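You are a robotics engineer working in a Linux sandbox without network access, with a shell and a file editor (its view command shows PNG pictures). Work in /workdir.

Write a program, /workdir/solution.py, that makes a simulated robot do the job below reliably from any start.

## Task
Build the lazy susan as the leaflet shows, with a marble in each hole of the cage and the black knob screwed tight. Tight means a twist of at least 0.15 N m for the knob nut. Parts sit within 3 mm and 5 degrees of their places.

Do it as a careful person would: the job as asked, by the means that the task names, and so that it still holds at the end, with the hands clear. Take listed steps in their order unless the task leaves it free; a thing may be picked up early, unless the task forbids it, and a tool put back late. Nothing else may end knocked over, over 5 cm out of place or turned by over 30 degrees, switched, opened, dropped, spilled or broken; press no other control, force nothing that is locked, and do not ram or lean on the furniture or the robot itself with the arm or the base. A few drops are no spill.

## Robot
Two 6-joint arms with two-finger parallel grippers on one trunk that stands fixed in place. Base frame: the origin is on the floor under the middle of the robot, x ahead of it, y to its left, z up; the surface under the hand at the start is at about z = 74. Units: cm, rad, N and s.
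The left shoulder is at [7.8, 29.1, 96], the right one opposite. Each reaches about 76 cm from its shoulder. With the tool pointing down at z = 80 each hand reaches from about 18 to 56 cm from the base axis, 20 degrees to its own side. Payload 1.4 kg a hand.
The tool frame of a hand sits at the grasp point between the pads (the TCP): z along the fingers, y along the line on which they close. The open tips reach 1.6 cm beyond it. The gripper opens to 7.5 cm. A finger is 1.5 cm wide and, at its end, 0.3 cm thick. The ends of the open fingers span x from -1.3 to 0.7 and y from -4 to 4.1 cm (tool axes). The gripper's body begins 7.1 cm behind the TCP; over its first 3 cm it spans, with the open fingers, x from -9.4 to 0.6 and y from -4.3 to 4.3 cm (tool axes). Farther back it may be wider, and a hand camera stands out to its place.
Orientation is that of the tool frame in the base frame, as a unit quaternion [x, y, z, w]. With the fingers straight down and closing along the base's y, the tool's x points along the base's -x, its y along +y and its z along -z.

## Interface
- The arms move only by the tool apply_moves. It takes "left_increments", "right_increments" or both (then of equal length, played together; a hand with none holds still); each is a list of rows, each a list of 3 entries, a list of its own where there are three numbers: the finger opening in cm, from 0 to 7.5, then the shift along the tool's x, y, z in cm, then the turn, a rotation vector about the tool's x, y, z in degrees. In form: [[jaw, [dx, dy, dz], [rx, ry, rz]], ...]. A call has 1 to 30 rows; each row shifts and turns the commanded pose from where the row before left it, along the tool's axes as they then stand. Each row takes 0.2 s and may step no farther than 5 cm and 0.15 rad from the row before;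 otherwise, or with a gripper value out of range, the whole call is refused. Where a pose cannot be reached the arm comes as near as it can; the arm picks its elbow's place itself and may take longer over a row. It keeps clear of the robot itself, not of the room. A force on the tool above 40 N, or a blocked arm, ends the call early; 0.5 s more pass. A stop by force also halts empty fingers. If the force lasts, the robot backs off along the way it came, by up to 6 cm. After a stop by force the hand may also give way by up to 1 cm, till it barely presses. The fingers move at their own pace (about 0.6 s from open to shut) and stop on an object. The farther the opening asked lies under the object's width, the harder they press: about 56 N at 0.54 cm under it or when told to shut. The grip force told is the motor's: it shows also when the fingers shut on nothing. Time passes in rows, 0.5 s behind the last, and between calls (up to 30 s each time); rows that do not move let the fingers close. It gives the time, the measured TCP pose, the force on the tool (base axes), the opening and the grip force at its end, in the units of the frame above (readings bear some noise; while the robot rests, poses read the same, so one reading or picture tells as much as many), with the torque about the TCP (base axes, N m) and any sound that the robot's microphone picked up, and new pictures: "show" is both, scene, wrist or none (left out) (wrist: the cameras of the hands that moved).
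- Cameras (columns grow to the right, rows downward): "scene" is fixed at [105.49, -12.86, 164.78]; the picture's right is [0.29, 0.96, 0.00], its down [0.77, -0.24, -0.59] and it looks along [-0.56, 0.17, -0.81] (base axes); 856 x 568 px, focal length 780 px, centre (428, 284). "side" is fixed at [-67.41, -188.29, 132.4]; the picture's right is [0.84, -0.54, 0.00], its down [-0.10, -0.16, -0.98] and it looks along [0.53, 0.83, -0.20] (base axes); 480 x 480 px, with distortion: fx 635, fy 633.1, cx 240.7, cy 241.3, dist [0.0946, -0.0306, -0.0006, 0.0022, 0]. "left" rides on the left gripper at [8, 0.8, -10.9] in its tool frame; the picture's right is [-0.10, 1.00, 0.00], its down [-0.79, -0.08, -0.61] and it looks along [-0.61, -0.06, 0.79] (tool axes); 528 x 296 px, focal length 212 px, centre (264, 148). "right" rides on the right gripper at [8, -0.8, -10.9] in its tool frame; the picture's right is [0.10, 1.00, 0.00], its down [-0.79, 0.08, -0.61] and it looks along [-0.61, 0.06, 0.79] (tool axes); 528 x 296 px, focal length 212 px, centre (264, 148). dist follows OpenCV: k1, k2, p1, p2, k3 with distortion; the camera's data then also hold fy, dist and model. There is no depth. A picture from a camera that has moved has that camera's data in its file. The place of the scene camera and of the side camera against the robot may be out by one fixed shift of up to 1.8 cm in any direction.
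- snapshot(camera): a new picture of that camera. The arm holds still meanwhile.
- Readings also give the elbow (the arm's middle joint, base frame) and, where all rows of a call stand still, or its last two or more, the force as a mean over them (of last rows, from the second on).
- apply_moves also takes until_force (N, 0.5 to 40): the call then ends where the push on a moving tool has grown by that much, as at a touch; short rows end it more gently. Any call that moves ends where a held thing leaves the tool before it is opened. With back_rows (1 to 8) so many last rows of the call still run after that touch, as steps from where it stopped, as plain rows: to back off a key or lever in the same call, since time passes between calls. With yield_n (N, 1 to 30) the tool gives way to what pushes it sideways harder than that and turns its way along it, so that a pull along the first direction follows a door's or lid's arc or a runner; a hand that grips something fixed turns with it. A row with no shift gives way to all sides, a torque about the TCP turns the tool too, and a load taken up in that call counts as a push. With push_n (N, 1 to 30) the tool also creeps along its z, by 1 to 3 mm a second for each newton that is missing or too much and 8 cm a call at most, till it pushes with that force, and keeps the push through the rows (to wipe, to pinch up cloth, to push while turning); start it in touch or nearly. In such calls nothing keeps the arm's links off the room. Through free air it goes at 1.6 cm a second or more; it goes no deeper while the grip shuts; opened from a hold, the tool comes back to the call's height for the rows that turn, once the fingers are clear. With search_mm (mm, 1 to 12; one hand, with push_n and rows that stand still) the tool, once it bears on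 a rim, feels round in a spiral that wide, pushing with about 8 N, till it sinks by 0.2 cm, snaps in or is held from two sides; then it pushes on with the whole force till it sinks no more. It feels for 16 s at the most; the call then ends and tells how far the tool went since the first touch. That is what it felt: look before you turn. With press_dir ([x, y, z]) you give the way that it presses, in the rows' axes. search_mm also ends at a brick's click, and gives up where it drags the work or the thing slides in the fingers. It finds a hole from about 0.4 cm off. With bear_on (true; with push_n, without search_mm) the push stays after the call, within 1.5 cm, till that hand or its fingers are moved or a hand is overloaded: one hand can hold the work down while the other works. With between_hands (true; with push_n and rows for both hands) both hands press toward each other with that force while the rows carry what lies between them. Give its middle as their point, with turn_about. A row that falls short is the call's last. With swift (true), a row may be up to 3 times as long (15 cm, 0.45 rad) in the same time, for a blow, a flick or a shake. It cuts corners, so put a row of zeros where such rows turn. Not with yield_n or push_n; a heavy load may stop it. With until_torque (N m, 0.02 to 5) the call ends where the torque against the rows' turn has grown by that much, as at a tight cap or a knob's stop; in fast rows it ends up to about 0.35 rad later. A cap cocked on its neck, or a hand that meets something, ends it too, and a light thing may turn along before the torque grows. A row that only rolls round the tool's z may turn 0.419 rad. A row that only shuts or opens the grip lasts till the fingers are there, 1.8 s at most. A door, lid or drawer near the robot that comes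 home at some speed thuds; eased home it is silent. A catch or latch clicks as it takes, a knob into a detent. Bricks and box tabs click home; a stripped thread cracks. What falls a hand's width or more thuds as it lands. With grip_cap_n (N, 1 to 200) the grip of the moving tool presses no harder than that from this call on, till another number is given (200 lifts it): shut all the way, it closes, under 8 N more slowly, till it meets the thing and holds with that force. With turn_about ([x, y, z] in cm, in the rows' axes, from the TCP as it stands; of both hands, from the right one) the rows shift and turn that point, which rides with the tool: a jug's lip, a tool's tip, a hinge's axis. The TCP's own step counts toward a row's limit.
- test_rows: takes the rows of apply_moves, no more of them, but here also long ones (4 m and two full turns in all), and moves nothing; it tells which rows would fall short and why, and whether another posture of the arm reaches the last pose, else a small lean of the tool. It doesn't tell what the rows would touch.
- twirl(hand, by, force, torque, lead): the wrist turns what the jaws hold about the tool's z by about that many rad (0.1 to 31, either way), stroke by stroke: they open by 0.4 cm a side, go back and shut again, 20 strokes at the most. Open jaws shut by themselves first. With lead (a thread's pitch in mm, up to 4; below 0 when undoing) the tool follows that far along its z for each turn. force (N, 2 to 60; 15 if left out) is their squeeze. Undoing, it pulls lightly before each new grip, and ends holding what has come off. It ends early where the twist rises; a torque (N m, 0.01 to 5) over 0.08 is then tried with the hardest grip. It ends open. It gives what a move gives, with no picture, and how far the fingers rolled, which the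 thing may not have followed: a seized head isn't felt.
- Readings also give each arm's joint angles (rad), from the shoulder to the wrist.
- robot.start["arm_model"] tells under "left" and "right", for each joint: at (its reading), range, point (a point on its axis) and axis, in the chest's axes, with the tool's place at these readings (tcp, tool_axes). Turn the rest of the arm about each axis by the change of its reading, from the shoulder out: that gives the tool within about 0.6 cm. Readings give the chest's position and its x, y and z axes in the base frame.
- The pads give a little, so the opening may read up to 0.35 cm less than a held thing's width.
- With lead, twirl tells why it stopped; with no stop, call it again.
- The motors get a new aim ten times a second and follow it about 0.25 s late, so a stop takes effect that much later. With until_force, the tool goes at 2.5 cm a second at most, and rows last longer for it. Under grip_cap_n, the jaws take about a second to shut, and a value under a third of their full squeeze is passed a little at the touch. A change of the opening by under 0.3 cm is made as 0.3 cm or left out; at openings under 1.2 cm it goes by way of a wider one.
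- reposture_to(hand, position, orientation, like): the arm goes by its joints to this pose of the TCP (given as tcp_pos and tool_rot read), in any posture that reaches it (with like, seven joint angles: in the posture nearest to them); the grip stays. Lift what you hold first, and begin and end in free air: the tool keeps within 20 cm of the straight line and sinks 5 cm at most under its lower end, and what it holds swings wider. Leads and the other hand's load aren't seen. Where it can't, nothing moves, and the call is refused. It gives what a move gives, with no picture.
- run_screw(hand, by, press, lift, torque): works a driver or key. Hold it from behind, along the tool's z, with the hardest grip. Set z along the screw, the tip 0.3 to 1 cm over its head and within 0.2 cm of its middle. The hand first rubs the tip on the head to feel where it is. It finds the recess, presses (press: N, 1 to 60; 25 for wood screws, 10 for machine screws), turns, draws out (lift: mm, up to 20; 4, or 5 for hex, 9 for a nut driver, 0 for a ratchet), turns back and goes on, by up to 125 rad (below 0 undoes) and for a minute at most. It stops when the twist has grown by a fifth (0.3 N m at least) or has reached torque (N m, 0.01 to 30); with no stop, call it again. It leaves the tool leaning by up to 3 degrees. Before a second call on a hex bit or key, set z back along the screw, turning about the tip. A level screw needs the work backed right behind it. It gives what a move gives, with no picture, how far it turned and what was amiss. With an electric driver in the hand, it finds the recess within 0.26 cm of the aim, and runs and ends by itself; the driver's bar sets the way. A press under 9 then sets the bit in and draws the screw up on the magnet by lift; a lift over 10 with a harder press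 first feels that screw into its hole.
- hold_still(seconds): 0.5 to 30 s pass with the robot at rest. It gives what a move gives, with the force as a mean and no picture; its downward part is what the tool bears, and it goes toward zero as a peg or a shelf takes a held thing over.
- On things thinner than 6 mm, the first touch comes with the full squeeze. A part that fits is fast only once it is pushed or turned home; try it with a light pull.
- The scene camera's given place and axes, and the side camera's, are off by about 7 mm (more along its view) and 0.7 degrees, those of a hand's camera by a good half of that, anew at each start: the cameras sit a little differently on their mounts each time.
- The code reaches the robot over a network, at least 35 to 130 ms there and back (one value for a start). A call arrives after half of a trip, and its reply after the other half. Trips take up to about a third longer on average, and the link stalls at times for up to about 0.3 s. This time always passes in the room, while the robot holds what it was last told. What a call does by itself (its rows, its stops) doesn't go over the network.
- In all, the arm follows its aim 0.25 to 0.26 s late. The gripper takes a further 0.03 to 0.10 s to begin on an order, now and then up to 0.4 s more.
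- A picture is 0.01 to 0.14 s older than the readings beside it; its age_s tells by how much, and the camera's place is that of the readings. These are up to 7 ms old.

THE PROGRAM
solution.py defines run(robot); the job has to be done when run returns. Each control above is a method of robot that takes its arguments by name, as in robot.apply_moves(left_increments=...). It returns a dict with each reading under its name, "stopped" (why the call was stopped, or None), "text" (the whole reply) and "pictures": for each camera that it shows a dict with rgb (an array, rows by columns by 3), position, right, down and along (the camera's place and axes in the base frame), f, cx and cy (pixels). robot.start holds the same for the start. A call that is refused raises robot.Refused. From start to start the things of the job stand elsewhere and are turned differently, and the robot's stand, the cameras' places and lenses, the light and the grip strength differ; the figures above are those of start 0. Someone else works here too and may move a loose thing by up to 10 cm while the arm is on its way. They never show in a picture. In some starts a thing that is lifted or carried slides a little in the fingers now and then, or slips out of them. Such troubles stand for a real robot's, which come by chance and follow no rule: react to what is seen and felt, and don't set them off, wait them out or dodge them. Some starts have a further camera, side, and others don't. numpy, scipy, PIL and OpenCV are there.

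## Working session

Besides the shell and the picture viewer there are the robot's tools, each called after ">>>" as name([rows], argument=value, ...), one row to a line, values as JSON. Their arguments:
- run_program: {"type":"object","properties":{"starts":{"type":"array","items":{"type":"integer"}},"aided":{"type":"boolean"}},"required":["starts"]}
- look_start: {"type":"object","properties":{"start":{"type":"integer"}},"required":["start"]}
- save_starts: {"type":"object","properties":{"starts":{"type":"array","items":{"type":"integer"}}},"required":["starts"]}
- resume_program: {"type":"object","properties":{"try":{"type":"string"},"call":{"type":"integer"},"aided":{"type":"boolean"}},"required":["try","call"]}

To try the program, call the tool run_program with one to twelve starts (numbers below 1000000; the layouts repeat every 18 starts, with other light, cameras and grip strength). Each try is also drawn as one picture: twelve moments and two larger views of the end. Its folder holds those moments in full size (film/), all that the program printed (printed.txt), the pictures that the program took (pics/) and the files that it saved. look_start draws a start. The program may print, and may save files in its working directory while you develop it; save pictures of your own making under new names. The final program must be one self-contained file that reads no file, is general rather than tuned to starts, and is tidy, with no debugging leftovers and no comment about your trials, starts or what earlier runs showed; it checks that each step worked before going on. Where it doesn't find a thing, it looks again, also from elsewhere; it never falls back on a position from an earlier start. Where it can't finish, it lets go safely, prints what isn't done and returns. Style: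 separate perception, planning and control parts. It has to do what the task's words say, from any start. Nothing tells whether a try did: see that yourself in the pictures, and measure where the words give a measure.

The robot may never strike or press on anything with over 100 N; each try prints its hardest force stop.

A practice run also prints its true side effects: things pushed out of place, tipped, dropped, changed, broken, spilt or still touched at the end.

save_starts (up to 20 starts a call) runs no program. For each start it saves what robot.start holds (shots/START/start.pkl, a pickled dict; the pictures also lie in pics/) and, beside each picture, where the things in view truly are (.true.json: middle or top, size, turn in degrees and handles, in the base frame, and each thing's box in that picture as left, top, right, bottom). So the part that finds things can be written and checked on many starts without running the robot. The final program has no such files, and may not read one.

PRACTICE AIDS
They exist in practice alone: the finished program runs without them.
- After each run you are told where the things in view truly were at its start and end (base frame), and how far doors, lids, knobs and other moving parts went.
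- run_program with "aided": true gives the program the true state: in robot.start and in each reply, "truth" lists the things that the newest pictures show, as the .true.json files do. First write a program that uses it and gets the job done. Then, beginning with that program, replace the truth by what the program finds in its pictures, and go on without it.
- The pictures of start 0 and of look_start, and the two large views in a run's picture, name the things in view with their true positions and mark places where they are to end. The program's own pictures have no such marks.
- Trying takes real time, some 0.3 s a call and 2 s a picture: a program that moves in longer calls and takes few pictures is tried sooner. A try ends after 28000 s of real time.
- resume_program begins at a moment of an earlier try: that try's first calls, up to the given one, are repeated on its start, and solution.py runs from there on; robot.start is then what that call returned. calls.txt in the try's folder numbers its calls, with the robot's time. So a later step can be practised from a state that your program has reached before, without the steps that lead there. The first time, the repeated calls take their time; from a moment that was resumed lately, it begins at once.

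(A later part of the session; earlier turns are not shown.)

```bash
cd /workdir && cat src/d_perception.py src/e_planning.py
```

```text
# ---------------------------------------------------------------- perception

GAMMA = 2.2
# Where something is believed to be; `support` is the share of its edges in view that a picture bore out.
Thing = namedtuple("Thing", "shape pose covariance support", defaults=[0.0])


class View:
    """A hand camera's picture, its pose with the covariance `doubt`, and the fingers that hide part of it."""

    def __init__(self, picture, camera, doubt, tool=None, opening=0.0):
        self.light = cv2.GaussianBlur((picture["rgb"].astype("f4") / 255) ** GAMMA, (0, 0), 0.6)
        self.camera, self.eye, self.doubt, self.tool, self.opening = camera, camera[:3, 3], doubt, tool, opening
        self.focal, self.centre = picture["f"], np.array([picture["cx"], picture["cy"]]) - 0.5
        self.size = np.array(self.light.shape[1::-1])
        self.gradients = {}
        self.fingers, self.rack = np.zeros((2, *self.light.shape[:2]), np.uint8)
        if tool is not None:
            fingers, rack = Fingers(opening).hulls()
            for mask, corners in [(self.fingers, piece) for piece in fingers] + [(self.rack, rack)]:
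                hull = cv2.convexHull(np.int32(np.round(self.project(apply(tool, corners)))))
                cv2.fillPoly(mask, [hull], 1)
                cv2.polylines(mask, [hull], True, 1, 7)
        self.brightness = np.median(self.light.mean(2)[(self.fingers | self.rack) == 0])

    def project(self, points):
        local = (points - self.eye) @ self.camera[:3, :3]
        return self.focal * local[..., :2] / np.maximum(local[..., 2:], 0.5) + self.centre

    def pixel_size(self, point):
        return max((point - self.eye) @ self.camera[:3, 2], 5.0) / self.focal

    def doubt_at(self, point):
        """The covariance that the camera's own uncertain pose lends to a thing at this point."""
        outward = lever(point - self.eye)
        return outward @ self.doubt @ outward.T

    def cells(self, pixels):
        column, row = np.moveaxis(np.clip(np.round(pixels), 0, self.size - 1).astype(int), -1, 0)
        return row, column

    def shows(self, points, dark=False):
        """Which points lie in the picture and clear of the hand; a dark thing is lost against the fingers."""
        pixels = self.project(points)
        cells = self.cells(pixels)
        free = self.fingers[cells] == 0
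        if self.tool is not None and not dark:
            free |= abs((points - self.tool[:3, 3]) @ self.tool[:3, 1]) < self.opening / 2 - 0.25
        return free & (self.rack[cells] == 0) & ((pixels >= 3) & (pixels < self.size - 3)).all(-1)

    def hides(self, points, things, margin):
        """Which points lie behind any of these things."""
        covered = np.zeros(len(points), bool)
        for thing in things:
            back = inverse(thing.pose)
            grown = [Solid(0, s.outer + margin, s.low - margin / 2, s.high + margin / 2) for s in thing.shape.solids]
            covered |= hidden(apply(back, points), apply(back, self.eye), grown)
        return covered

    def edges(self, shape, pose, spacing, blockers):
        """A shape's outline in the base frame, with its pixels and their normals."""
        size = self.pixel_size(pose[:3, 3])
        local = shape.outline(apply(inverse(pose), self.eye), spacing * size)
        turn = pose[:3, :3].T
        outline = Outline(apply(pose, local.points), local.tangents @ turn, local.outward @ turn, *local[3:])
        outline = subset(outline, ~self.hides(outline.points, blockers, 2 * size))
        pixels = self.project(outline.points)
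        normals = unit(self.project(outline.points + 0.01 * outline.tangents) - pixels)[:, ::-1] * [1, -1]
        away = self.project(outline.points + 0.01 * outline.outward) - pixels
        return outline, pixels, normals * np.where((away * normals).sum(1) < 0, -1, 1)[:, None]

    def gradient(self, blur):
        """Steps of log colour along the columns and the rows."""
        if blur not in self.gradients:
            smooth = cv2.GaussianBlur(np.log(self.light + 0.01), (0, 0), blur) * (blur + 0.7)
            self.gradients[blur] = np.stack([cv2.Sobel(smooth, -1, 1, 0), cv2.Sobel(smooth, -1, 0, 1)], 2) / 4
        return self.gradients[blur]

    def find_edges(self, pixels, normals, tones, reach):
        """For each pixel, the offset along its normal of the likeliest edge, and that edge's contrast."""
        offsets = np.arange(-reach - 1, reach + 1.01, 0.5)
        line = pixels[:, None] + offsets[:, None] * normals[:, None]
        beside = normals[:, None, ::-1] * [1, -1]
        profile = sum(cv2.remap(self.light, (line + k * beside).astype("f4"), None, cv2.INTER_CUBIC,
                                borderMode=cv2.BORDER_REPLICATE) for k in (-1, 0, 1)) / 3
        steps = (profile[:, 2:] - profile[:, :-2]) / (abs(profile.mean(1, keepdims=True)) + 0.01)
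        response = np.where(tones.any(1)[:, None], (steps * tones[:, None]).sum(-1),
                            0.55 * np.linalg.norm(steps, axis=-1))
        before, middle, after = response[:, :-2], response[:, 1:-1], response[:, 2:]
        offsets = offsets[2:-2]
        liking = np.sqrt(np.maximum(middle, 0)) * np.exp(-0.5 * (offsets / reach) ** 2)
        liking *= (middle >= before) & (middle > after)
        best = np.arange(len(pixels)), liking.argmax(1)
        bend = np.minimum(before[best] - 2 * middle[best] + after[best], -1e-6)
        between = np.clip(0.25 * (before[best] - after[best]) / bend, -0.5, 0.5)
        return offsets[best[1]] + between, np.where(liking[best] > 0, middle[best], 0)

    def colours(self, points):
        """The logs of blueness, yellowness and brightness (against the whole picture's) at these points."""
        red, green, blue = np.moveaxis(self.light[self.cells(self.project(points))] + 0.004, -1, 0)
        return np.log([blue / red, green ** 2 / (red * blue), (red + green + blue) / (3 * self.brightness)])

    def clutter(self, points):
        """How strong an edge shows at each point (0 to 1); unseen points count as doubtful."""
        steps = self.gradient(1.0)[self.cells(self.project(points))]
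        strength = np.sqrt((steps ** 2).sum((-1, -2)) / 3)
        return np.where(self.shows(points, dark=True), np.clip((strength - 0.12) / 0.2, 0, 1), 0.1)


def painted(view, shape, pose, shifts=np.zeros((1, 3))):
    """Whether the picture has the shape's colour at each of these shifts of a pose."""
    paint = shape.paint
    points = apply(pose, paint.radius * circle(ALONG_X, ALONG_Y, 1, 0.5)[0] + paint.z * UP) + shifts[:, None]
    shown = view.shows(points)
    right = np.all([(low < value) & (value < high)
                    for value, (low, high) in zip(view.colours(points), paint[2:])], 0)
    return (right & shown).sum(1) > 0.6 * shown.sum(1)


def match(view, shape, pose, shifts, blur, blockers=()):
    """How well the picture shows the shape at each of these small shifts of a pose (-1 to 1)."""
    outline, _, normals = view.edges(shape, pose, 2 * blur + 1, blockers)
    if len(normals) < 6:
        return np.zeros(len(shifts))
    signed, members = outline.tones.any(1), np.bincount(outline.groups)
    tones = np.where(signed[:, None], outline.tones, BRIGHTER)
    scores = []
    for chunk in np.array_split(shifts, len(shifts) // 2000 + 1):
        points = outline.points + chunk[:, None]
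        steps = np.einsum("knac,nc->kna", view.gradient(blur)[view.cells(view.project(points))], tones)
        across, along = (steps * normals).sum(-1), (steps * normals[:, ::-1] * [1, -1]).sum(-1)
        strength = np.where(signed, across, abs(across)) - abs(along)
        weights = view.shows(points, shape.silhouette) / np.sqrt(members[outline.groups])
        whole = np.maximum(weights.sum(1), 0.55 * np.sqrt(members).sum())
        scores.append((weights * strength / (abs(strength) + 0.12)).sum(1) / whole)
    return np.concatenate(scores)


def grid(*spans):
    """All sums of steps along the given (direction, reach, step) spans."""
    shifts = np.zeros((1, 3))
    for direction, reach, step in spans:
        count = np.round(reach / step)
        line = np.arange(-count, count + 1)[:, None] * step * np.asarray(direction)
        shifts = (shifts[:, None] + line).reshape(-1, 3)
    return shifts


def refine(view, shape, pose, prior, covariance, blockers=(), reaches=(3, 2, 1.5, 1.5)):
    """Pulls a pose onto the picture's edges, weighed against a prior pose with this covariance."""
    known, slack = np.linalg.inv(covariance), shape.facets / view.pixel_size(pose[:3, 3])
    for reach in np.add(reaches, slack):
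        outline, pixels, normals = view.edges(shape, pose, 2.5, blockers)
        shown = view.shows(outline.points, shape.silhouette)
        outline, pixels, normals = subset(outline, shown), pixels[shown], normals[shown]
        if len(pixels) < 8:
            return Thing(shape, prior, covariance)
        misses, contrasts = view.find_edges(pixels, normals, outline.tones, reach)
        local = (outline.points - view.eye) @ view.camera[:3, :3]
        by_point = np.c_[normals, -(normals * local[:, :2]).sum(1) / local[:, 2]] @ view.camera[:3, :3].T
        by_point *= view.focal / local[:, 2:]
        # Each feature's edge may also lie a little inward or outward as a whole.
        members = np.eye(outline.groups.max() + 1)[outline.groups]
        slope = np.c_[by_point, np.cross(outline.points - pose[:3, 3], by_point), members]
        held = np.eye(slope.shape[1]) / 0.2 ** 2
        held[:6, :6] = known
        pull = np.r_[known @ difference(prior, pose), np.zeros(members.shape[1])]
        trust, left = contrasts ** 2 / (contrasts ** 2 + 0.08 ** 2) / (0.4 + slack) ** 2, misses
        for width in (reach, 0.5 * reach, 0.3 * reach + 0.5 * slack):
            weighted = slope.T * trust / (1 + (left / width) ** 2)
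            normal = weighted @ slope + held
            step = np.linalg.solve(normal, weighted @ misses + pull)
            left = misses - slope @ step
        pose = moved(pose, step[:3], step[3:6])
    shares = 1 / np.sqrt(members.sum(0))[outline.groups]
    support = np.average((abs(left) < 0.8 + slack) * np.minimum(contrasts / 0.08, 1), weights=shares)
    return Thing(shape, pose, np.linalg.inv(normal)[:6, :6], support)


def locate(view, shape, prior, covariance, blockers=()):
    """Looks for a shape wherever the prior's covariance lets it be, and fits it there."""
    middle = apply(prior, [0, 0, shape.height / 2])
    size, sight = view.pixel_size(middle), unit(middle - view.eye)
    variances, directions = np.linalg.eigh(covariance[:3, :3])
    spans, blur = [], 1.0 if shape.radius < 15 * size or variances[2] < (4 * size) ** 2 else 2.0
    for sigma, direction in zip(np.sqrt(variances), directions.T):
        in_picture = np.linalg.norm(np.cross(direction, sight)) + shape.radius / (size * view.focal)
        spans.append((direction, 3 * sigma, max(1.5 * blur * size / min(in_picture, 1.0), sigma / 6)))
    shifts = grid(*spans)
    distances = np.einsum("ka,ab,kb->k", shifts, np.linalg.inv(covariance[:3, :3]), shifts)
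    shifts, distances = shifts[distances < 10], distances[distances < 10]
    scores = match(view, shape, prior, shifts, blur, blockers) - 0.005 * distances
    start = moved(prior, shifts[scores.argmax()])
    return refine(view, shape, start, prior, covariance, blockers, (2 + 1.5 * blur, 3, 2, 1.5, 1.5))


def recognise(view, thing, blockers=()):
    """The thing where the picture shows it, near where it was believed to be; None if it isn't there."""
    shape, pose = thing.shape, thing.pose
    covariance = thing.covariance + view.doubt_at(pose[:3, 3])
    round_shape = shape.centred()
    if len(round_shape.features) < len(shape.features) and covariance[5, 5] > (3 * DEG) ** 2:
        rough = locate(view, round_shape, pose, covariance, blockers).pose
        spins = [upright(0, angle) for angle in np.arange(-30, 30, 2) * DEG]
        spin = max(spins, key=lambda s: match(view, shape, rough @ s, np.zeros((1, 3)), 1.0, blockers)[0])
        fit = refine(view, shape, rough @ spin, pose @ spin, covariance, blockers)
    else:
        fit = locate(view, shape, pose, covariance, blockers)
    return fit if fit.support > 0.55 and (not shape.paint or painted(view, shape, fit.pose)[0]) else None


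def scan(view, shape, place, reach, rise=0.5, blockers=()):
    """Upright things of this shape within `reach` of a place and about `rise` of its height, likeliest first."""
    cell, round_shape, hits = 6.0, shape.centred(), []
    for centre in place + grid((ALONG_X, reach, cell), (ALONG_Y, reach, cell)):
        pixel, size = view.project(centre), view.pixel_size(centre)
        drop = view.eye[2] - centre[2]
        if (pixel < -20).any() or (pixel > view.size + 20).any() or apart(centre, view.eye) > 2.2 * drop:
            continue
        blur = 1.0 if shape.radius < 15 * size else 2.0
        step, depth = 1.5 * blur * size, rise + np.sqrt(view.doubt_at(centre)[2, 2])
        sight = (view.eye - centre) / drop
        shifts = grid((ALONG_X, cell / 2, step), (ALONG_Y, cell / 2, step), (sight, depth, step * drop / shape.radius))
        if shape.paint:
            shifts = shifts[painted(view, shape, upright(centre), shifts)]
        if len(shifts):
            scores = match(view, round_shape, upright(centre), shifts, blur, blockers)
            hits += [(scores[k], centre + shifts[k]) for k in np.flatnonzero(scores > 0.2)]
    tried, found = [], []
    for _, spot in sorted(hits, key=lambda hit: -hit[0]):
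        if len(tried) < 12 and all(apart(spot, other) > 1.6 * shape.radius for other in tried):
            tried.append(spot)
            guess = Thing(shape, upright(spot), spread(0.3, rise, 0.5 * DEG, 30 * DEG))
            found.append(recognise(view, guess, blockers))
    return sorted(filter(None, found), key=lambda thing: -thing.support)


def find_again(view, thing, reach=12.0, blockers=(), wanted=lambda thing: True):
    """The thing where it was believed to be, or else the nearest like it within reach; None if there is none."""
    found = recognise(view, thing, blockers)
    if found and wanted(found):
        return found
    others = filter(wanted, scan(view, thing.shape, thing.pose[:3, 3], reach, blockers=blockers))
    return min(others, key=lambda other: apart(other.pose[:3, 3], thing.pose[:3, 3]) - 50 * other.support, default=None)


def at_rest(thing, across=0.2):
    """What to expect of a thing that was just seen, given that it stands level."""
    up = np.sqrt(thing.covariance[2, 2] + 0.1 ** 2)
    return thing._replace(pose=levelled(thing.pose), covariance=spread(across, up, 0.3 * DEG, 5 * DEG))


def measure_mount(picture, opening, mount):
    """The camera's pose in the frame of the fingers, from where it shows them; None if they aren't clear."""
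    outward = lever(-mount[:3, 3])
    covariance = outward @ spread(0.3, 0.3, 0.3 * DEG, 0.3 * DEG) @ outward.T
    fit = locate(View(picture, mount, None), Fingers(opening), np.eye(4), covariance)
    return inverse(fit.pose) @ mount if fit.support > 0.6 else None


def measure_load(view, load):
    """Where a held part lies now, in the tool frame; None if it doesn't show between the fingers."""
    outward = lever(load.pose[:3, 3] - [0, 0, 0.8])
    pivot = 0.1 if load.shape is MARBLE else 2.5
    fits = []
    for slack in (0.3, 1, 3):
        in_grip = np.diag(np.square([0.3 * slack, 0.05, 0.3 * slack, 0.7 * DEG, pivot * slack * DEG, 0.7 * DEG]))
        covariance = turned_covariance(outward @ in_grip @ outward.T, view.tool[:3, :3])
        fits.append(locate(view, load.shape, view.tool @ load.pose, covariance))
    fit = fits[np.argmax([fit.support - 0.08 * k for k, fit in enumerate(fits)])]
    return fit._replace(pose=inverse(view.tool) @ fit.pose) if fit.support > 0.45 else None


def filled_holes(view, stack, before):
    """The cage's holes that hold a marble; one that the picture doesn't show stays as it was before."""
    filled = []
    for hole in HOLES:
        seat = stack.pose @ make_pose([*hole, SEATS[MARBLE]])
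        points = apply(seat, MARBLE.paint.radius * circle(ALONG_X, ALONG_Y, 1, 0.5)[0] + MARBLE.paint.z * UP)
        shown = view.shows(points, dark=True) & ~view.hides(points, [stack._replace(shape=assembly([BUSH]))], 0.3)
        blue = view.colours(points)[0] > MARBLE.paint.blueness[0]
        if blue[shown].mean() > 0.6 if shown.mean() > 0.4 else hole in before:
            filled.append(hole)
    return filled
# ---------------------------------------------------------------- planning

# The point `height` up a part's axis goes `depth` beyond the TCP, and the tips stay above the height `floor`.
Grip = namedtuple("Grip", "height depth floor opening width force")
GRIPS = {
    BASE: Grip(6.0, 0.0, 2.0, 4.0, 0.75, 200),
    BUSH: Grip(4.2, 0.0, 0.0, 4.0, 1.9, 200),
    CAGE: Grip(1.55, 1.0, 0.78, 6.0, 3.7, 200),
    MARBLE: Grip(1.1, 0.85, 0.2, 3.6, 2.1, 15),
    TOP: Grip(2.3, 1.0, 1.3, 6.5, 4.3, 200),
    WASHER: Grip(0.55, 1.25, 0.07, 5.0, 3.1, 200),
    KNOB: Grip(3.0, 0.6, 2.2, 5.5, 3.4, 25),
}
CRUISE_Z = TABLE_Z + BOLT_TIP + 1.8
FARTHEST = 68.0

# Views for learning an arm's errors: yaw from the bearing, tilt, side lean (degrees), aim to the side, distance.
CALIBRATION_VIEWS = [(0, 15, 0, 0, 33), (40, 10, 0, 0, 31), (30, 15, 0, -0.5, 31), (15, 15, 20, 0, 30),
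                     (0, 35, 0, 0, 31), (-15, 15, -20, 0, 30), (-30, 15, 0, 0.5, 31), (-65, 0, 0, 0, 27),
                     (0, 0, 0, 0, 25)]
# Where to look for a bare place, from the middle of the table's near part.
SITE_VIEWS = [(0, -12, 0), (0, 12, 0), (-8, 0, 0)]
# Two rounds of views over the table: bearing (degrees), distance from the arm's foot, tilt (degrees).
SURVEY_ROUNDS = [[(-28, 23, 0), (-22, 39, 4), (25, 39, 4), (32, 23, 0)],
                 [(45, 32, 5), (0, 46, 15), (-50, 34, 5), (0, 20, -10)]]


def lowest(tool, opening, load=None):
    """The height of the lowest point of the fingers and of what they hold."""
    points = apply(tool, np.concatenate(Fingers(opening).corners))
    if load:
        rim = load.shape.radius * circle(ALONG_X, ALONG_Y, 1, 1)[0]
        points = np.r_[points, apply(tool @ load.pose, rim)]
    return points[:, 2].min()


def backed(tool, distance):
    return tool @ make_pose([0, 0, -distance])


def gripping(thing, axes):
    """The tool pose with these axes that grips a thing."""
    grip = GRIPS[thing.shape]
    tool = make_pose(apply(thing.pose, grip.height * UP) - axes @ [-0.05, 0, grip.depth], axes)
    too_low = thing.pose[2, 3] + grip.floor - lowest(tool, grip.opening)
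    return backed(tool, max(too_low, 0) / -axes[2, 2])


def surface_points(things):
    """Points on the upper rims of the things' solids."""
    rims = [apply(thing.pose, solid.outer * circle(ALONG_X, ALONG_Y, solid.outer, 0.5)[0] + solid.high * UP)
            for thing in things for solid in thing.shape.solids]
    return np.concatenate([np.zeros((0, 3)), *rims])


def collides(tool, opening, points, margin):
    """Whether any of the points lies within a margin beside the fingers, the gripper's body or its camera."""
    x, y, z = apply(inverse(tool), points).T
    front = np.interp(z, [-4.4, 0.7, 1.6], [-4.6, -1.2, -0.3])
    thickness = np.interp(z, [-6, -4, -1.4, 1.6], [3.6, 1.8, 0.7, 0.3])
    beside = abs(y) - opening / 2
    finger = (z < 1.6) & (x > front - margin) & (x < 0.7 + margin) & (beside > -margin) & (beside < thickness + margin)
    body = (z < margin - 7.1) & (x > -9.4 - margin) & (x < 0.7 + margin) & (abs(y) < 4.5 + margin)
    camera = np.linalg.norm([x - 8, y, z + 10.9], axis=0) < 3 + margin
    return (finger | body | camera).any()


def finger_clutter(view, tool, thing):
    """How much the picture shows where the fingertips would come down beside a thing."""
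    beside = GRIPS[thing.shape].opening / 2 + np.array([-0.3, 0.0, 0.3, 0.6])
    tips = [[x, side * y, z] for side in (-1, 1) for y in beside for z, front in ((1.5, -0.7), (0.8, -1.3), (0, -1.9))
            for x in np.linspace(front, 0.9, 9)]
    points = apply(tool, tips)
    ball = thing._replace(shape=Shape("", [Solid(0, thing.shape.radius, 0, thing.shape.height)], []))
    return (view.clutter(points) * ~view.hides(points, [ball], 0.2)).mean()


def plan_grasp(model, thing, obstacles=(), view=None, failed_yaws=()):
    """The tool pose for gripping a thing that is within reach and clearest of what lies around; else None."""
    bearing, points, options = model.bearing(thing.pose[:3, 3]), surface_points(obstacles), []
    small = thing.shape in (MARBLE, WASHER, KNOB)
    for swing in np.arange(-105, 106, 15) * DEG if small else np.array([-15, 0, 15]) * DEG:
        for tilt in np.arange(0, 49, 4) * DEG:
            sideways = thing.shape is MARBLE and tilt < 17 * DEG
            tool = gripping(thing, tool_axes(bearing, tilt, swing) if sideways else tool_axes(bearing + swing, tilt))
            if model.reaches(raised(tool, 2.5)):
                cost = 0.06 * abs(swing) + 0.15 * tilt + 0.2 * tilt * abs(swing)
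                cost += sum(weight * collides(tool, GRIPS[thing.shape].opening, points, margin)
                            for margin, weight in ((0.1, 1.0), (0.5, 0.1), (1.0, 0.03)))
                cost += sum(0.5 * np.cos(yaw_of(tool) - yaw) ** 8 for yaw in failed_yaws)
                options.append((cost + (finger_clutter(view, tool, thing) if view and small else 0), tool))
                break
    return min(options, key=lambda option: option[0])[1] if options else None


def carrying(load, target, yaw):
    """The tool pose, of about this yaw, that brings a held part to the target pose."""
    spin = yaw - yaw_of(target @ inverse(load.pose))
    return target @ upright(0, spin) @ inverse(load.pose)


def pulled_in(model, pose):
    """The pose, drawn toward the arm's foot as far as it takes to be within reach."""
    inward = -model.outward(pose[:3, 3])
    return next((p for p in (moved(pose, k * inward) for k in range(9)) if model.reaches(p, 0.7)), pose)


def glide(start, goal):
    """Poses along a straight line, turning about the vertical the way that doesn't wind the wrist up."""
    spin = yaw_of(goal) - yaw_of(start)
    rest = difference(moved(goal, 0, -spin * UP), start)
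    count = int(max(np.linalg.norm(rest[:3]) / 3.0, abs(spin) / 0.13, np.linalg.norm(rest[3:]) / 0.13)) + 1
    return [moved(moved(start, f * rest[:3], f * rest[3:]), 0, f * spin * UP) for f in np.arange(1, count + 1) / count]


def route(model, start, goal, opening, load, height):
    """Poses that go up to a clear height, across and down to the goal."""
    ends = [pulled_in(model, raised(pose, max(height - lowest(pose, opening, load), 0))) for pose in (start, goal)]
    across = [raised(pose, max(height - lowest(pose, opening, load), 0)) for pose in glide(*ends)]
    return glide(start, ends[0]) + across + glide(ends[1], goal)


def viewpoint(model, target, swing, tilt, lean, aside, distance):
    """A tool pose from which the camera shows the target above the fingers; None if there is none in reach."""
    for k in range(5):
        axes = tool_axes(model.bearing(target) + swing * DEG, (tilt + 6 * k) * DEG) @ rotation([lean * DEG, 0, 0])
        eye = target - (distance + 2 * k) * axes @ model.mount[:3, :3] @ unit(np.array([aside, -0.25, 1]))
        tool = make_pose(eye - axes @ model.mount[:3, 3], axes)
        if lowest(tool, 7.5) > CRUISE_Z and model.reaches(tool):
            return tool
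    return None


def survey_poses(model, views):
    poses = [make_pose(model.foot * [1, 1, 0] + rotation(bearing * DEG * UP) @ [distance, 0, TABLE_Z + 21],
                       tool_axes(bearing * DEG, tilt * DEG)) for bearing, distance, tilt in views]
    return [pose for pose in poses if model.reaches(pose, 0.5)]


def rest_pose(model, centre):
    """A pose out of the other hand's way, from which the camera shows the place of the work."""
    place = np.array([27.0, centre[1] + 33 * np.sign(model.foot[1]), TABLE_Z + 23])
    yaw = model.bearing(place) + np.clip(heading(centre - place) - model.bearing(place), -70 * DEG, 70 * DEG)
    return make_pose(place, tool_axes(yaw, 22 * DEG))


def choose_site(views, base, feet):
    """A bare place on the table for the base, where both hands reach it from straight above."""
    spots = grid((ALONG_X, 14, 0.25), (ALONG_Y, 14, 0.25))
    radii = np.linalg.norm(spots, axis=1)
    weights = np.interp(radii, [10.3, 10.4, 14], [0.05, 0.004, 0])

    def cost(site):
        points = site + spots
        shown = np.array([view.shows(points, dark=True) & ~view.hides(points, [base], 1.2) for view in views])
        clutter = (0.01 + (shown * [view.clutter(points) for view in views]).sum(0)) / (0.1 + shown.sum(0))
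        clutter *= apart(points.T, base.pose[:3, 3]) > 11
        distances = np.array([apart(site, foot) for foot in feet])
        return weights @ clutter + 0.1 * (np.maximum(distances - 39, 0) ** 2).sum()

    middle = np.mean(feet, 0) * [1, 1, 0] + [29, 0, TABLE_Z]
    return min(middle + grid((ALONG_X, 5, 1), (ALONG_Y, 12, 1.5)), key=cost)
```

```bash
cd /workdir && cat dev.py build.py ed.py s.sh j1.py; ls runs | tail -8
```

```text
# ---- development hooks
import pickle, sys, time, traceback, copy
np.set_printoptions(precision=2, suppress=True, linewidth=220)
_NAMES = {'base': 'turntable base', 'assembly': 'turntable base', 'bush': 'bush', 'cage': 'marble cage', 'marble': 'marble', 'top': 'turntable top', 'washer': 'thick washer', 'knob': 'knob nut'}
_D = dict(views=[], fits=[], truth=[], t=0, calls=0, depth=0, job=None)
_F = open('say.txt', 'w')
def say(*a): print('%6.1f c%d' % (_D['t'], _D['calls']), *a, file=_F, flush=True)
def _caller(skip=('send', 'nudge', 'follow', 'w', '_caller', 'apply_moves', '<lambda>', '<genexpr>', '<listcomp>'), n=3):
    return '<'.join([f.name for f in traceback.extract_stack()[::-1] if f.name not in skip][:n])
def _truth(shape, pose, T=None):
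    ts = [t for t in (T or _D['truth']) if t['name'] == _NAMES.get(shape.name)]
    if not ts: return ''
    h = 9.6 if shape.name == 'assembly' else shape.height
    c = apply(pose, [0, 0, h / 2]); t = min(ts, key=lambda t: np.linalg.norm(c - t['centre']))
    return 'err %s tilt %s/%.1f' % (c - t['centre'], t['tilt'], lean_of(pose) / DEG)
class _Robot:
    def __init__(s, r): s.r = r; s.start = r.start; s.Refused = r.Refused
    def apply_moves(s, **kw):
        rep = s.r.apply_moves(**kw); side = 'left' if 'left_increments' in kw else 'right'; rows = kw[side + '_increments']
        _D['t'] = rep['time_s']; _D['calls'] += 1
        if rep.get('pictures') and 'truth' in rep: _D['truth'] = rep['truth']
        h = [h for h in _D['job'].hands if h.side == side][0]; old = h.reply; h.reply = rep
        extra = [l for l in rep['text'].split('\n') if not l.startswith(('left_', 'right_', 'chest', 'time', 'right j', 'left j', 'truth', 'taken'))]
        P = h.pose
        say(' .', side[0], _caller(), 'n', len(rows), 'p', P[:3, 3], 'yt %.0f %.0f' % (yaw_of(P) / DEG, np.arccos(-P[2, 2]) / DEG), 'lag', difference(h.reading, h.aim)[:3], 'F', np.array(rep[side + '_ft_force']), 'Tz', rep[side + '_torque'][2], 'w', rep[side + '_grip_width'], ' '.join(extra)[:300])
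        if extra: say('EXTRA', ' | '.join(extra)[:400])
        h.reply = old
        return rep
_look = Hand.look
def look(s, *a, **k):
    v = _look(s, *a, **k); p = s.reply['pictures'][s.side]; v.index = len(_D['views'])
    _D['views'].append(dict(jpg=cv2.imencode('.png', p['rgb'])[1], f=p['f'], cx=p['cx'], cy=p['cy'], camera=v.camera, doubt=v.doubt, tool=v.tool, opening=v.opening, side=s.side, truth=s.reply.get('truth'), tag=_caller(('look', '_caller')), t=_D['t'], call=_D['calls'], joints=s.joints, reading=s.reading))
    say('LOOK', v.index, s.side, _D['views'][-1]['tag']); return v
Hand.look = look
def _plain(x):
    if isinstance(x, Shape): return ('S', x.name, [tuple(s) for s in x.solids], [(type(f).__name__, tuple(f)) for f in x.features], x.paint and tuple(x.paint), x.silhouette)
    if isinstance(x, Thing): return ('T', _plain(x.shape), *x[1:])
    if isinstance(x, (list, tuple)): return [_plain(y) for y in x]
    return None if callable(x) else x
def _wrap(name):
    f = globals()[name]
    def w(view, *a, **k):
        _D['depth'] += 1; t0 = time.process_time()
        try: r = f(view, *a, **k)
        finally: _D['depth'] -= 1
        if _D['depth'] == 0 or name == 'scan':
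            _D['fits'].append((view.index, name, _plain(a), {q: _plain(x) for q, x in k.items()}, _plain(r)))
            sh = a[0] if isinstance(a[0], Shape) else a[0].shape
            if not r and name != 'scan': say('FIT', view.index, name, sh.name, 'NONE')
            for x in (r if isinstance(r, list) else [r] if r else []):
                P = view.tool @ x.pose if name == 'measure_load' else x.pose
                say('FIT', view.index, name, sh.name, P[:3, 3], 'sup %.2f' % x.support, 'sd', np.sqrt(np.diag(x.covariance))[:3], _truth(sh, P), ('moved %s %s' % (difference(x.pose, a[0].pose)[:3], difference(x.pose, a[0].pose)[3:] / DEG)) if name == 'measure_load' else '', '%.1fs' % (time.process_time() - t0))
        return r
    globals()[name] = w
for _n in ('recognise', 'scan', 'find_again', 'measure_load'): _wrap(_n)
_init = Job.__init__
def _jinit(s, r): _init(s, r); _D['job'] = s
Job.__init__ = _jinit
_print = print
def print(*a, **k):
    if 'file' not in k: say('PRINT', *a)
    _print(*a, **k)
_run = run
def run(robot):
    t0 = time.time()
    try: _run(_Robot(robot))
    except Exception: say(traceback.format_exc()); _print(traceback.format_exc()[-600:])
    finally:
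        say('END real %.0f cpu %.0f views %d' % (time.time() - t0, time.process_time(), len(_D['views'])))
        for h in _D['job'].hands: say('ERRORS', h.side, h.model.errors[:10] / DEG, h.model.errors[10:13], h.model.errors[13:16] / DEG, h.model.errors[16:19], h.model.errors[19:] / DEG, h.model.origin, difference(h.model.mount, h.given_mount)[:3])
        pickle.dump(dict(views=_D['views'], fits=_D['fits']), open('log.pkl', 'wb'))
import glob,sys
code=''.join(open(f).read() for f in sorted(glob.glob('src/*.py')))
if 'final' not in sys.argv: code+='\n\n'+open('dev.py').read()
for a in sys.argv[1:]:
    if a.endswith('.py'): code+='\n\n'+open(a).read()
open('solution.py','w').write(code);compile(code,'solution.py','exec');print(len(code.split('\n')),'lines')
A,B,C,D,E,F,G=['src/'+n for n in ('a_geometry.py','b_parts.py','c_arm.py','d_perception.py','e_planning.py','f_control.py','g_job.py')]
def sub(f,a,b):
    s=open(f).read(); assert s.count(a)==1,(f,s.count(a),a); open(f,'w').write(s.replace(a,b))
def between(f,a,b,new):
    s=open(f).read(); assert s.count(a)==1,(f,s.count(a),a); i=s.index(a); j=s.index(b,i+1) if b else len(s); open(f,'w').write(s[:i]+new+s[j:])
#!/bin/bash
# s.sh run from to [width] : log lines of calls from..to
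f=$(ls -d /workdir/runs/$1* | head -1)/say.txt
awk -v a=$2 -v b=$3 '{c=substr($2,2)+0; if (c>=a && c<=b) print}' $f | grep -v 'EXTRA\|LOOK' | sed -E 's/ +/ /g; s/\[ /[/g; s/ \]/]/g; s/<(attempt|repeat|fill_cage|add_marble|run|add)//g; s/^ ?[0-9.]+ //' | cut -c1-${4:-170}
def run(robot):
    rng = np.random.default_rng(1)
    class J: hands = []
    _D['job'] = J
    out = []
    h = Hand(robot, 'right'); M = h.model
    for place, yaw, tilt in (((31, -5, 88), 45, 24), ((34, 2, 88), 50, 2)):
        h.travel(make_pose(place, tool_axes(yaw * DEG, tilt * DEG)))
        h.send()
        q0 = M.solve(h.aim, h.joints); off = inverse(M.chain(q0)[0]) @ h.aim
        c = np.zeros(6); d = rng.choice([-1, 1], 6)
        for k in range(130):
            d = np.where(rng.random(6) < 0.13, -d, d); d = np.where(abs(c) > 1.5 * DEG, -np.sign(c), d)
            c = c + d * rng.choice([0, 0.03, 0.06, 0.1, 0.1, 0.2, 0.4], 6) * DEG * [1, 1, 1, 1.5, 1.5, 1.5]
            h.send([M.chain(q0 + c)[0] @ off], still=1)
            out.append(dict(cmd=q0 + c, q=h.joints, reading=h.reading, aim=h.aim, F=h.read('ft_force'), T=h.read('torque'), t=h.reply['time_s'], k=k))
    pickle.dump(out, open('j.pkl', 'wb')); _print(list(h.reply), h.reply['right_joint angles'], h.reply['right_tool_rot'])
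016_start0
017_start0
018_start0
018_start1
018_start2
018_start3
019_start1
019_start2
```

```bash
cd /workdir && for s in 0 1 2 3; do echo "== $s"; grep 'PRINT\|END\|EXTRA' runs/018_start$s/say.txt | cut -c1-260; done; grep -n 'thread' runs/018_start1/say.txt | awk '{print $2,$3}' | head -3
```

```text
== 0
 767.1 c471 PRINT Trying again: the knob is no longer where it was.
 850.0 c524 PRINT Trying again: the knob doesn't stand on the bolt.
 865.4 c531 PRINT Trying again: the knob doesn't stand on the bolt.
 900.8 c548 PRINT Trying again: the knob doesn't stand on the bolt.
 935.9 c565 PRINT Trying again: the knob doesn't stand on the bolt.
 935.9 c565 PRINT Stopped: 5 attempts weren't enough. Not done: the knob screwed tight.
 939.6 c566 END real 1647 cpu 51 views 106
== 1
 118.5 c65 EXTRA right hand out of reach, approached as far as the arm can: row 5 (row 5: the arm would meet the robot's body; short by 0.8 cm and 0.052 rad)
 372.6 c202 EXTRA the right tool went since the first touch: [0.27, -0.37, 0.04]
 827.4 c495 EXTRA the right tool went since the first touch: [0.27, 0.3, -2.18] | stopped in row 1 (right hand): it sank and bears again, or is held from two sides; the commanded pose is now the measured one
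1278.5 c723 EXTRA stopped in row 4 (right hand): the torque grew by the amount asked; the commanded pose is now the measured one
1288.3 c730 PRINT The lazy susan is built.
1291.9 c731 END real 2838 cpu 56 views 116
== 2
 824.9 c524 EXTRA the right tool went since the first touch: [0.0, -0.06, -0.34]
 994.4 c615 PRINT Trying again: the knob doesn't stand on the bolt.
1117.4 c672 PRINT Stopped: no knob is to be found within reach. Not done: the knob screwed tight.
1121.2 c673 END real 1934 cpu 65 views 125
== 3
 558.8 c353 PRINT Trying again: the marble doesn't sit right in the fingers.
 746.0 c477 PRINT Trying again: the washer is no longer where it was.
1232.0 c747 PRINT The lazy susan is built.
1235.5 c748 END real 2648 cpu 56 views 121
256.4 c125
257.9 c126
259.0 c127
```

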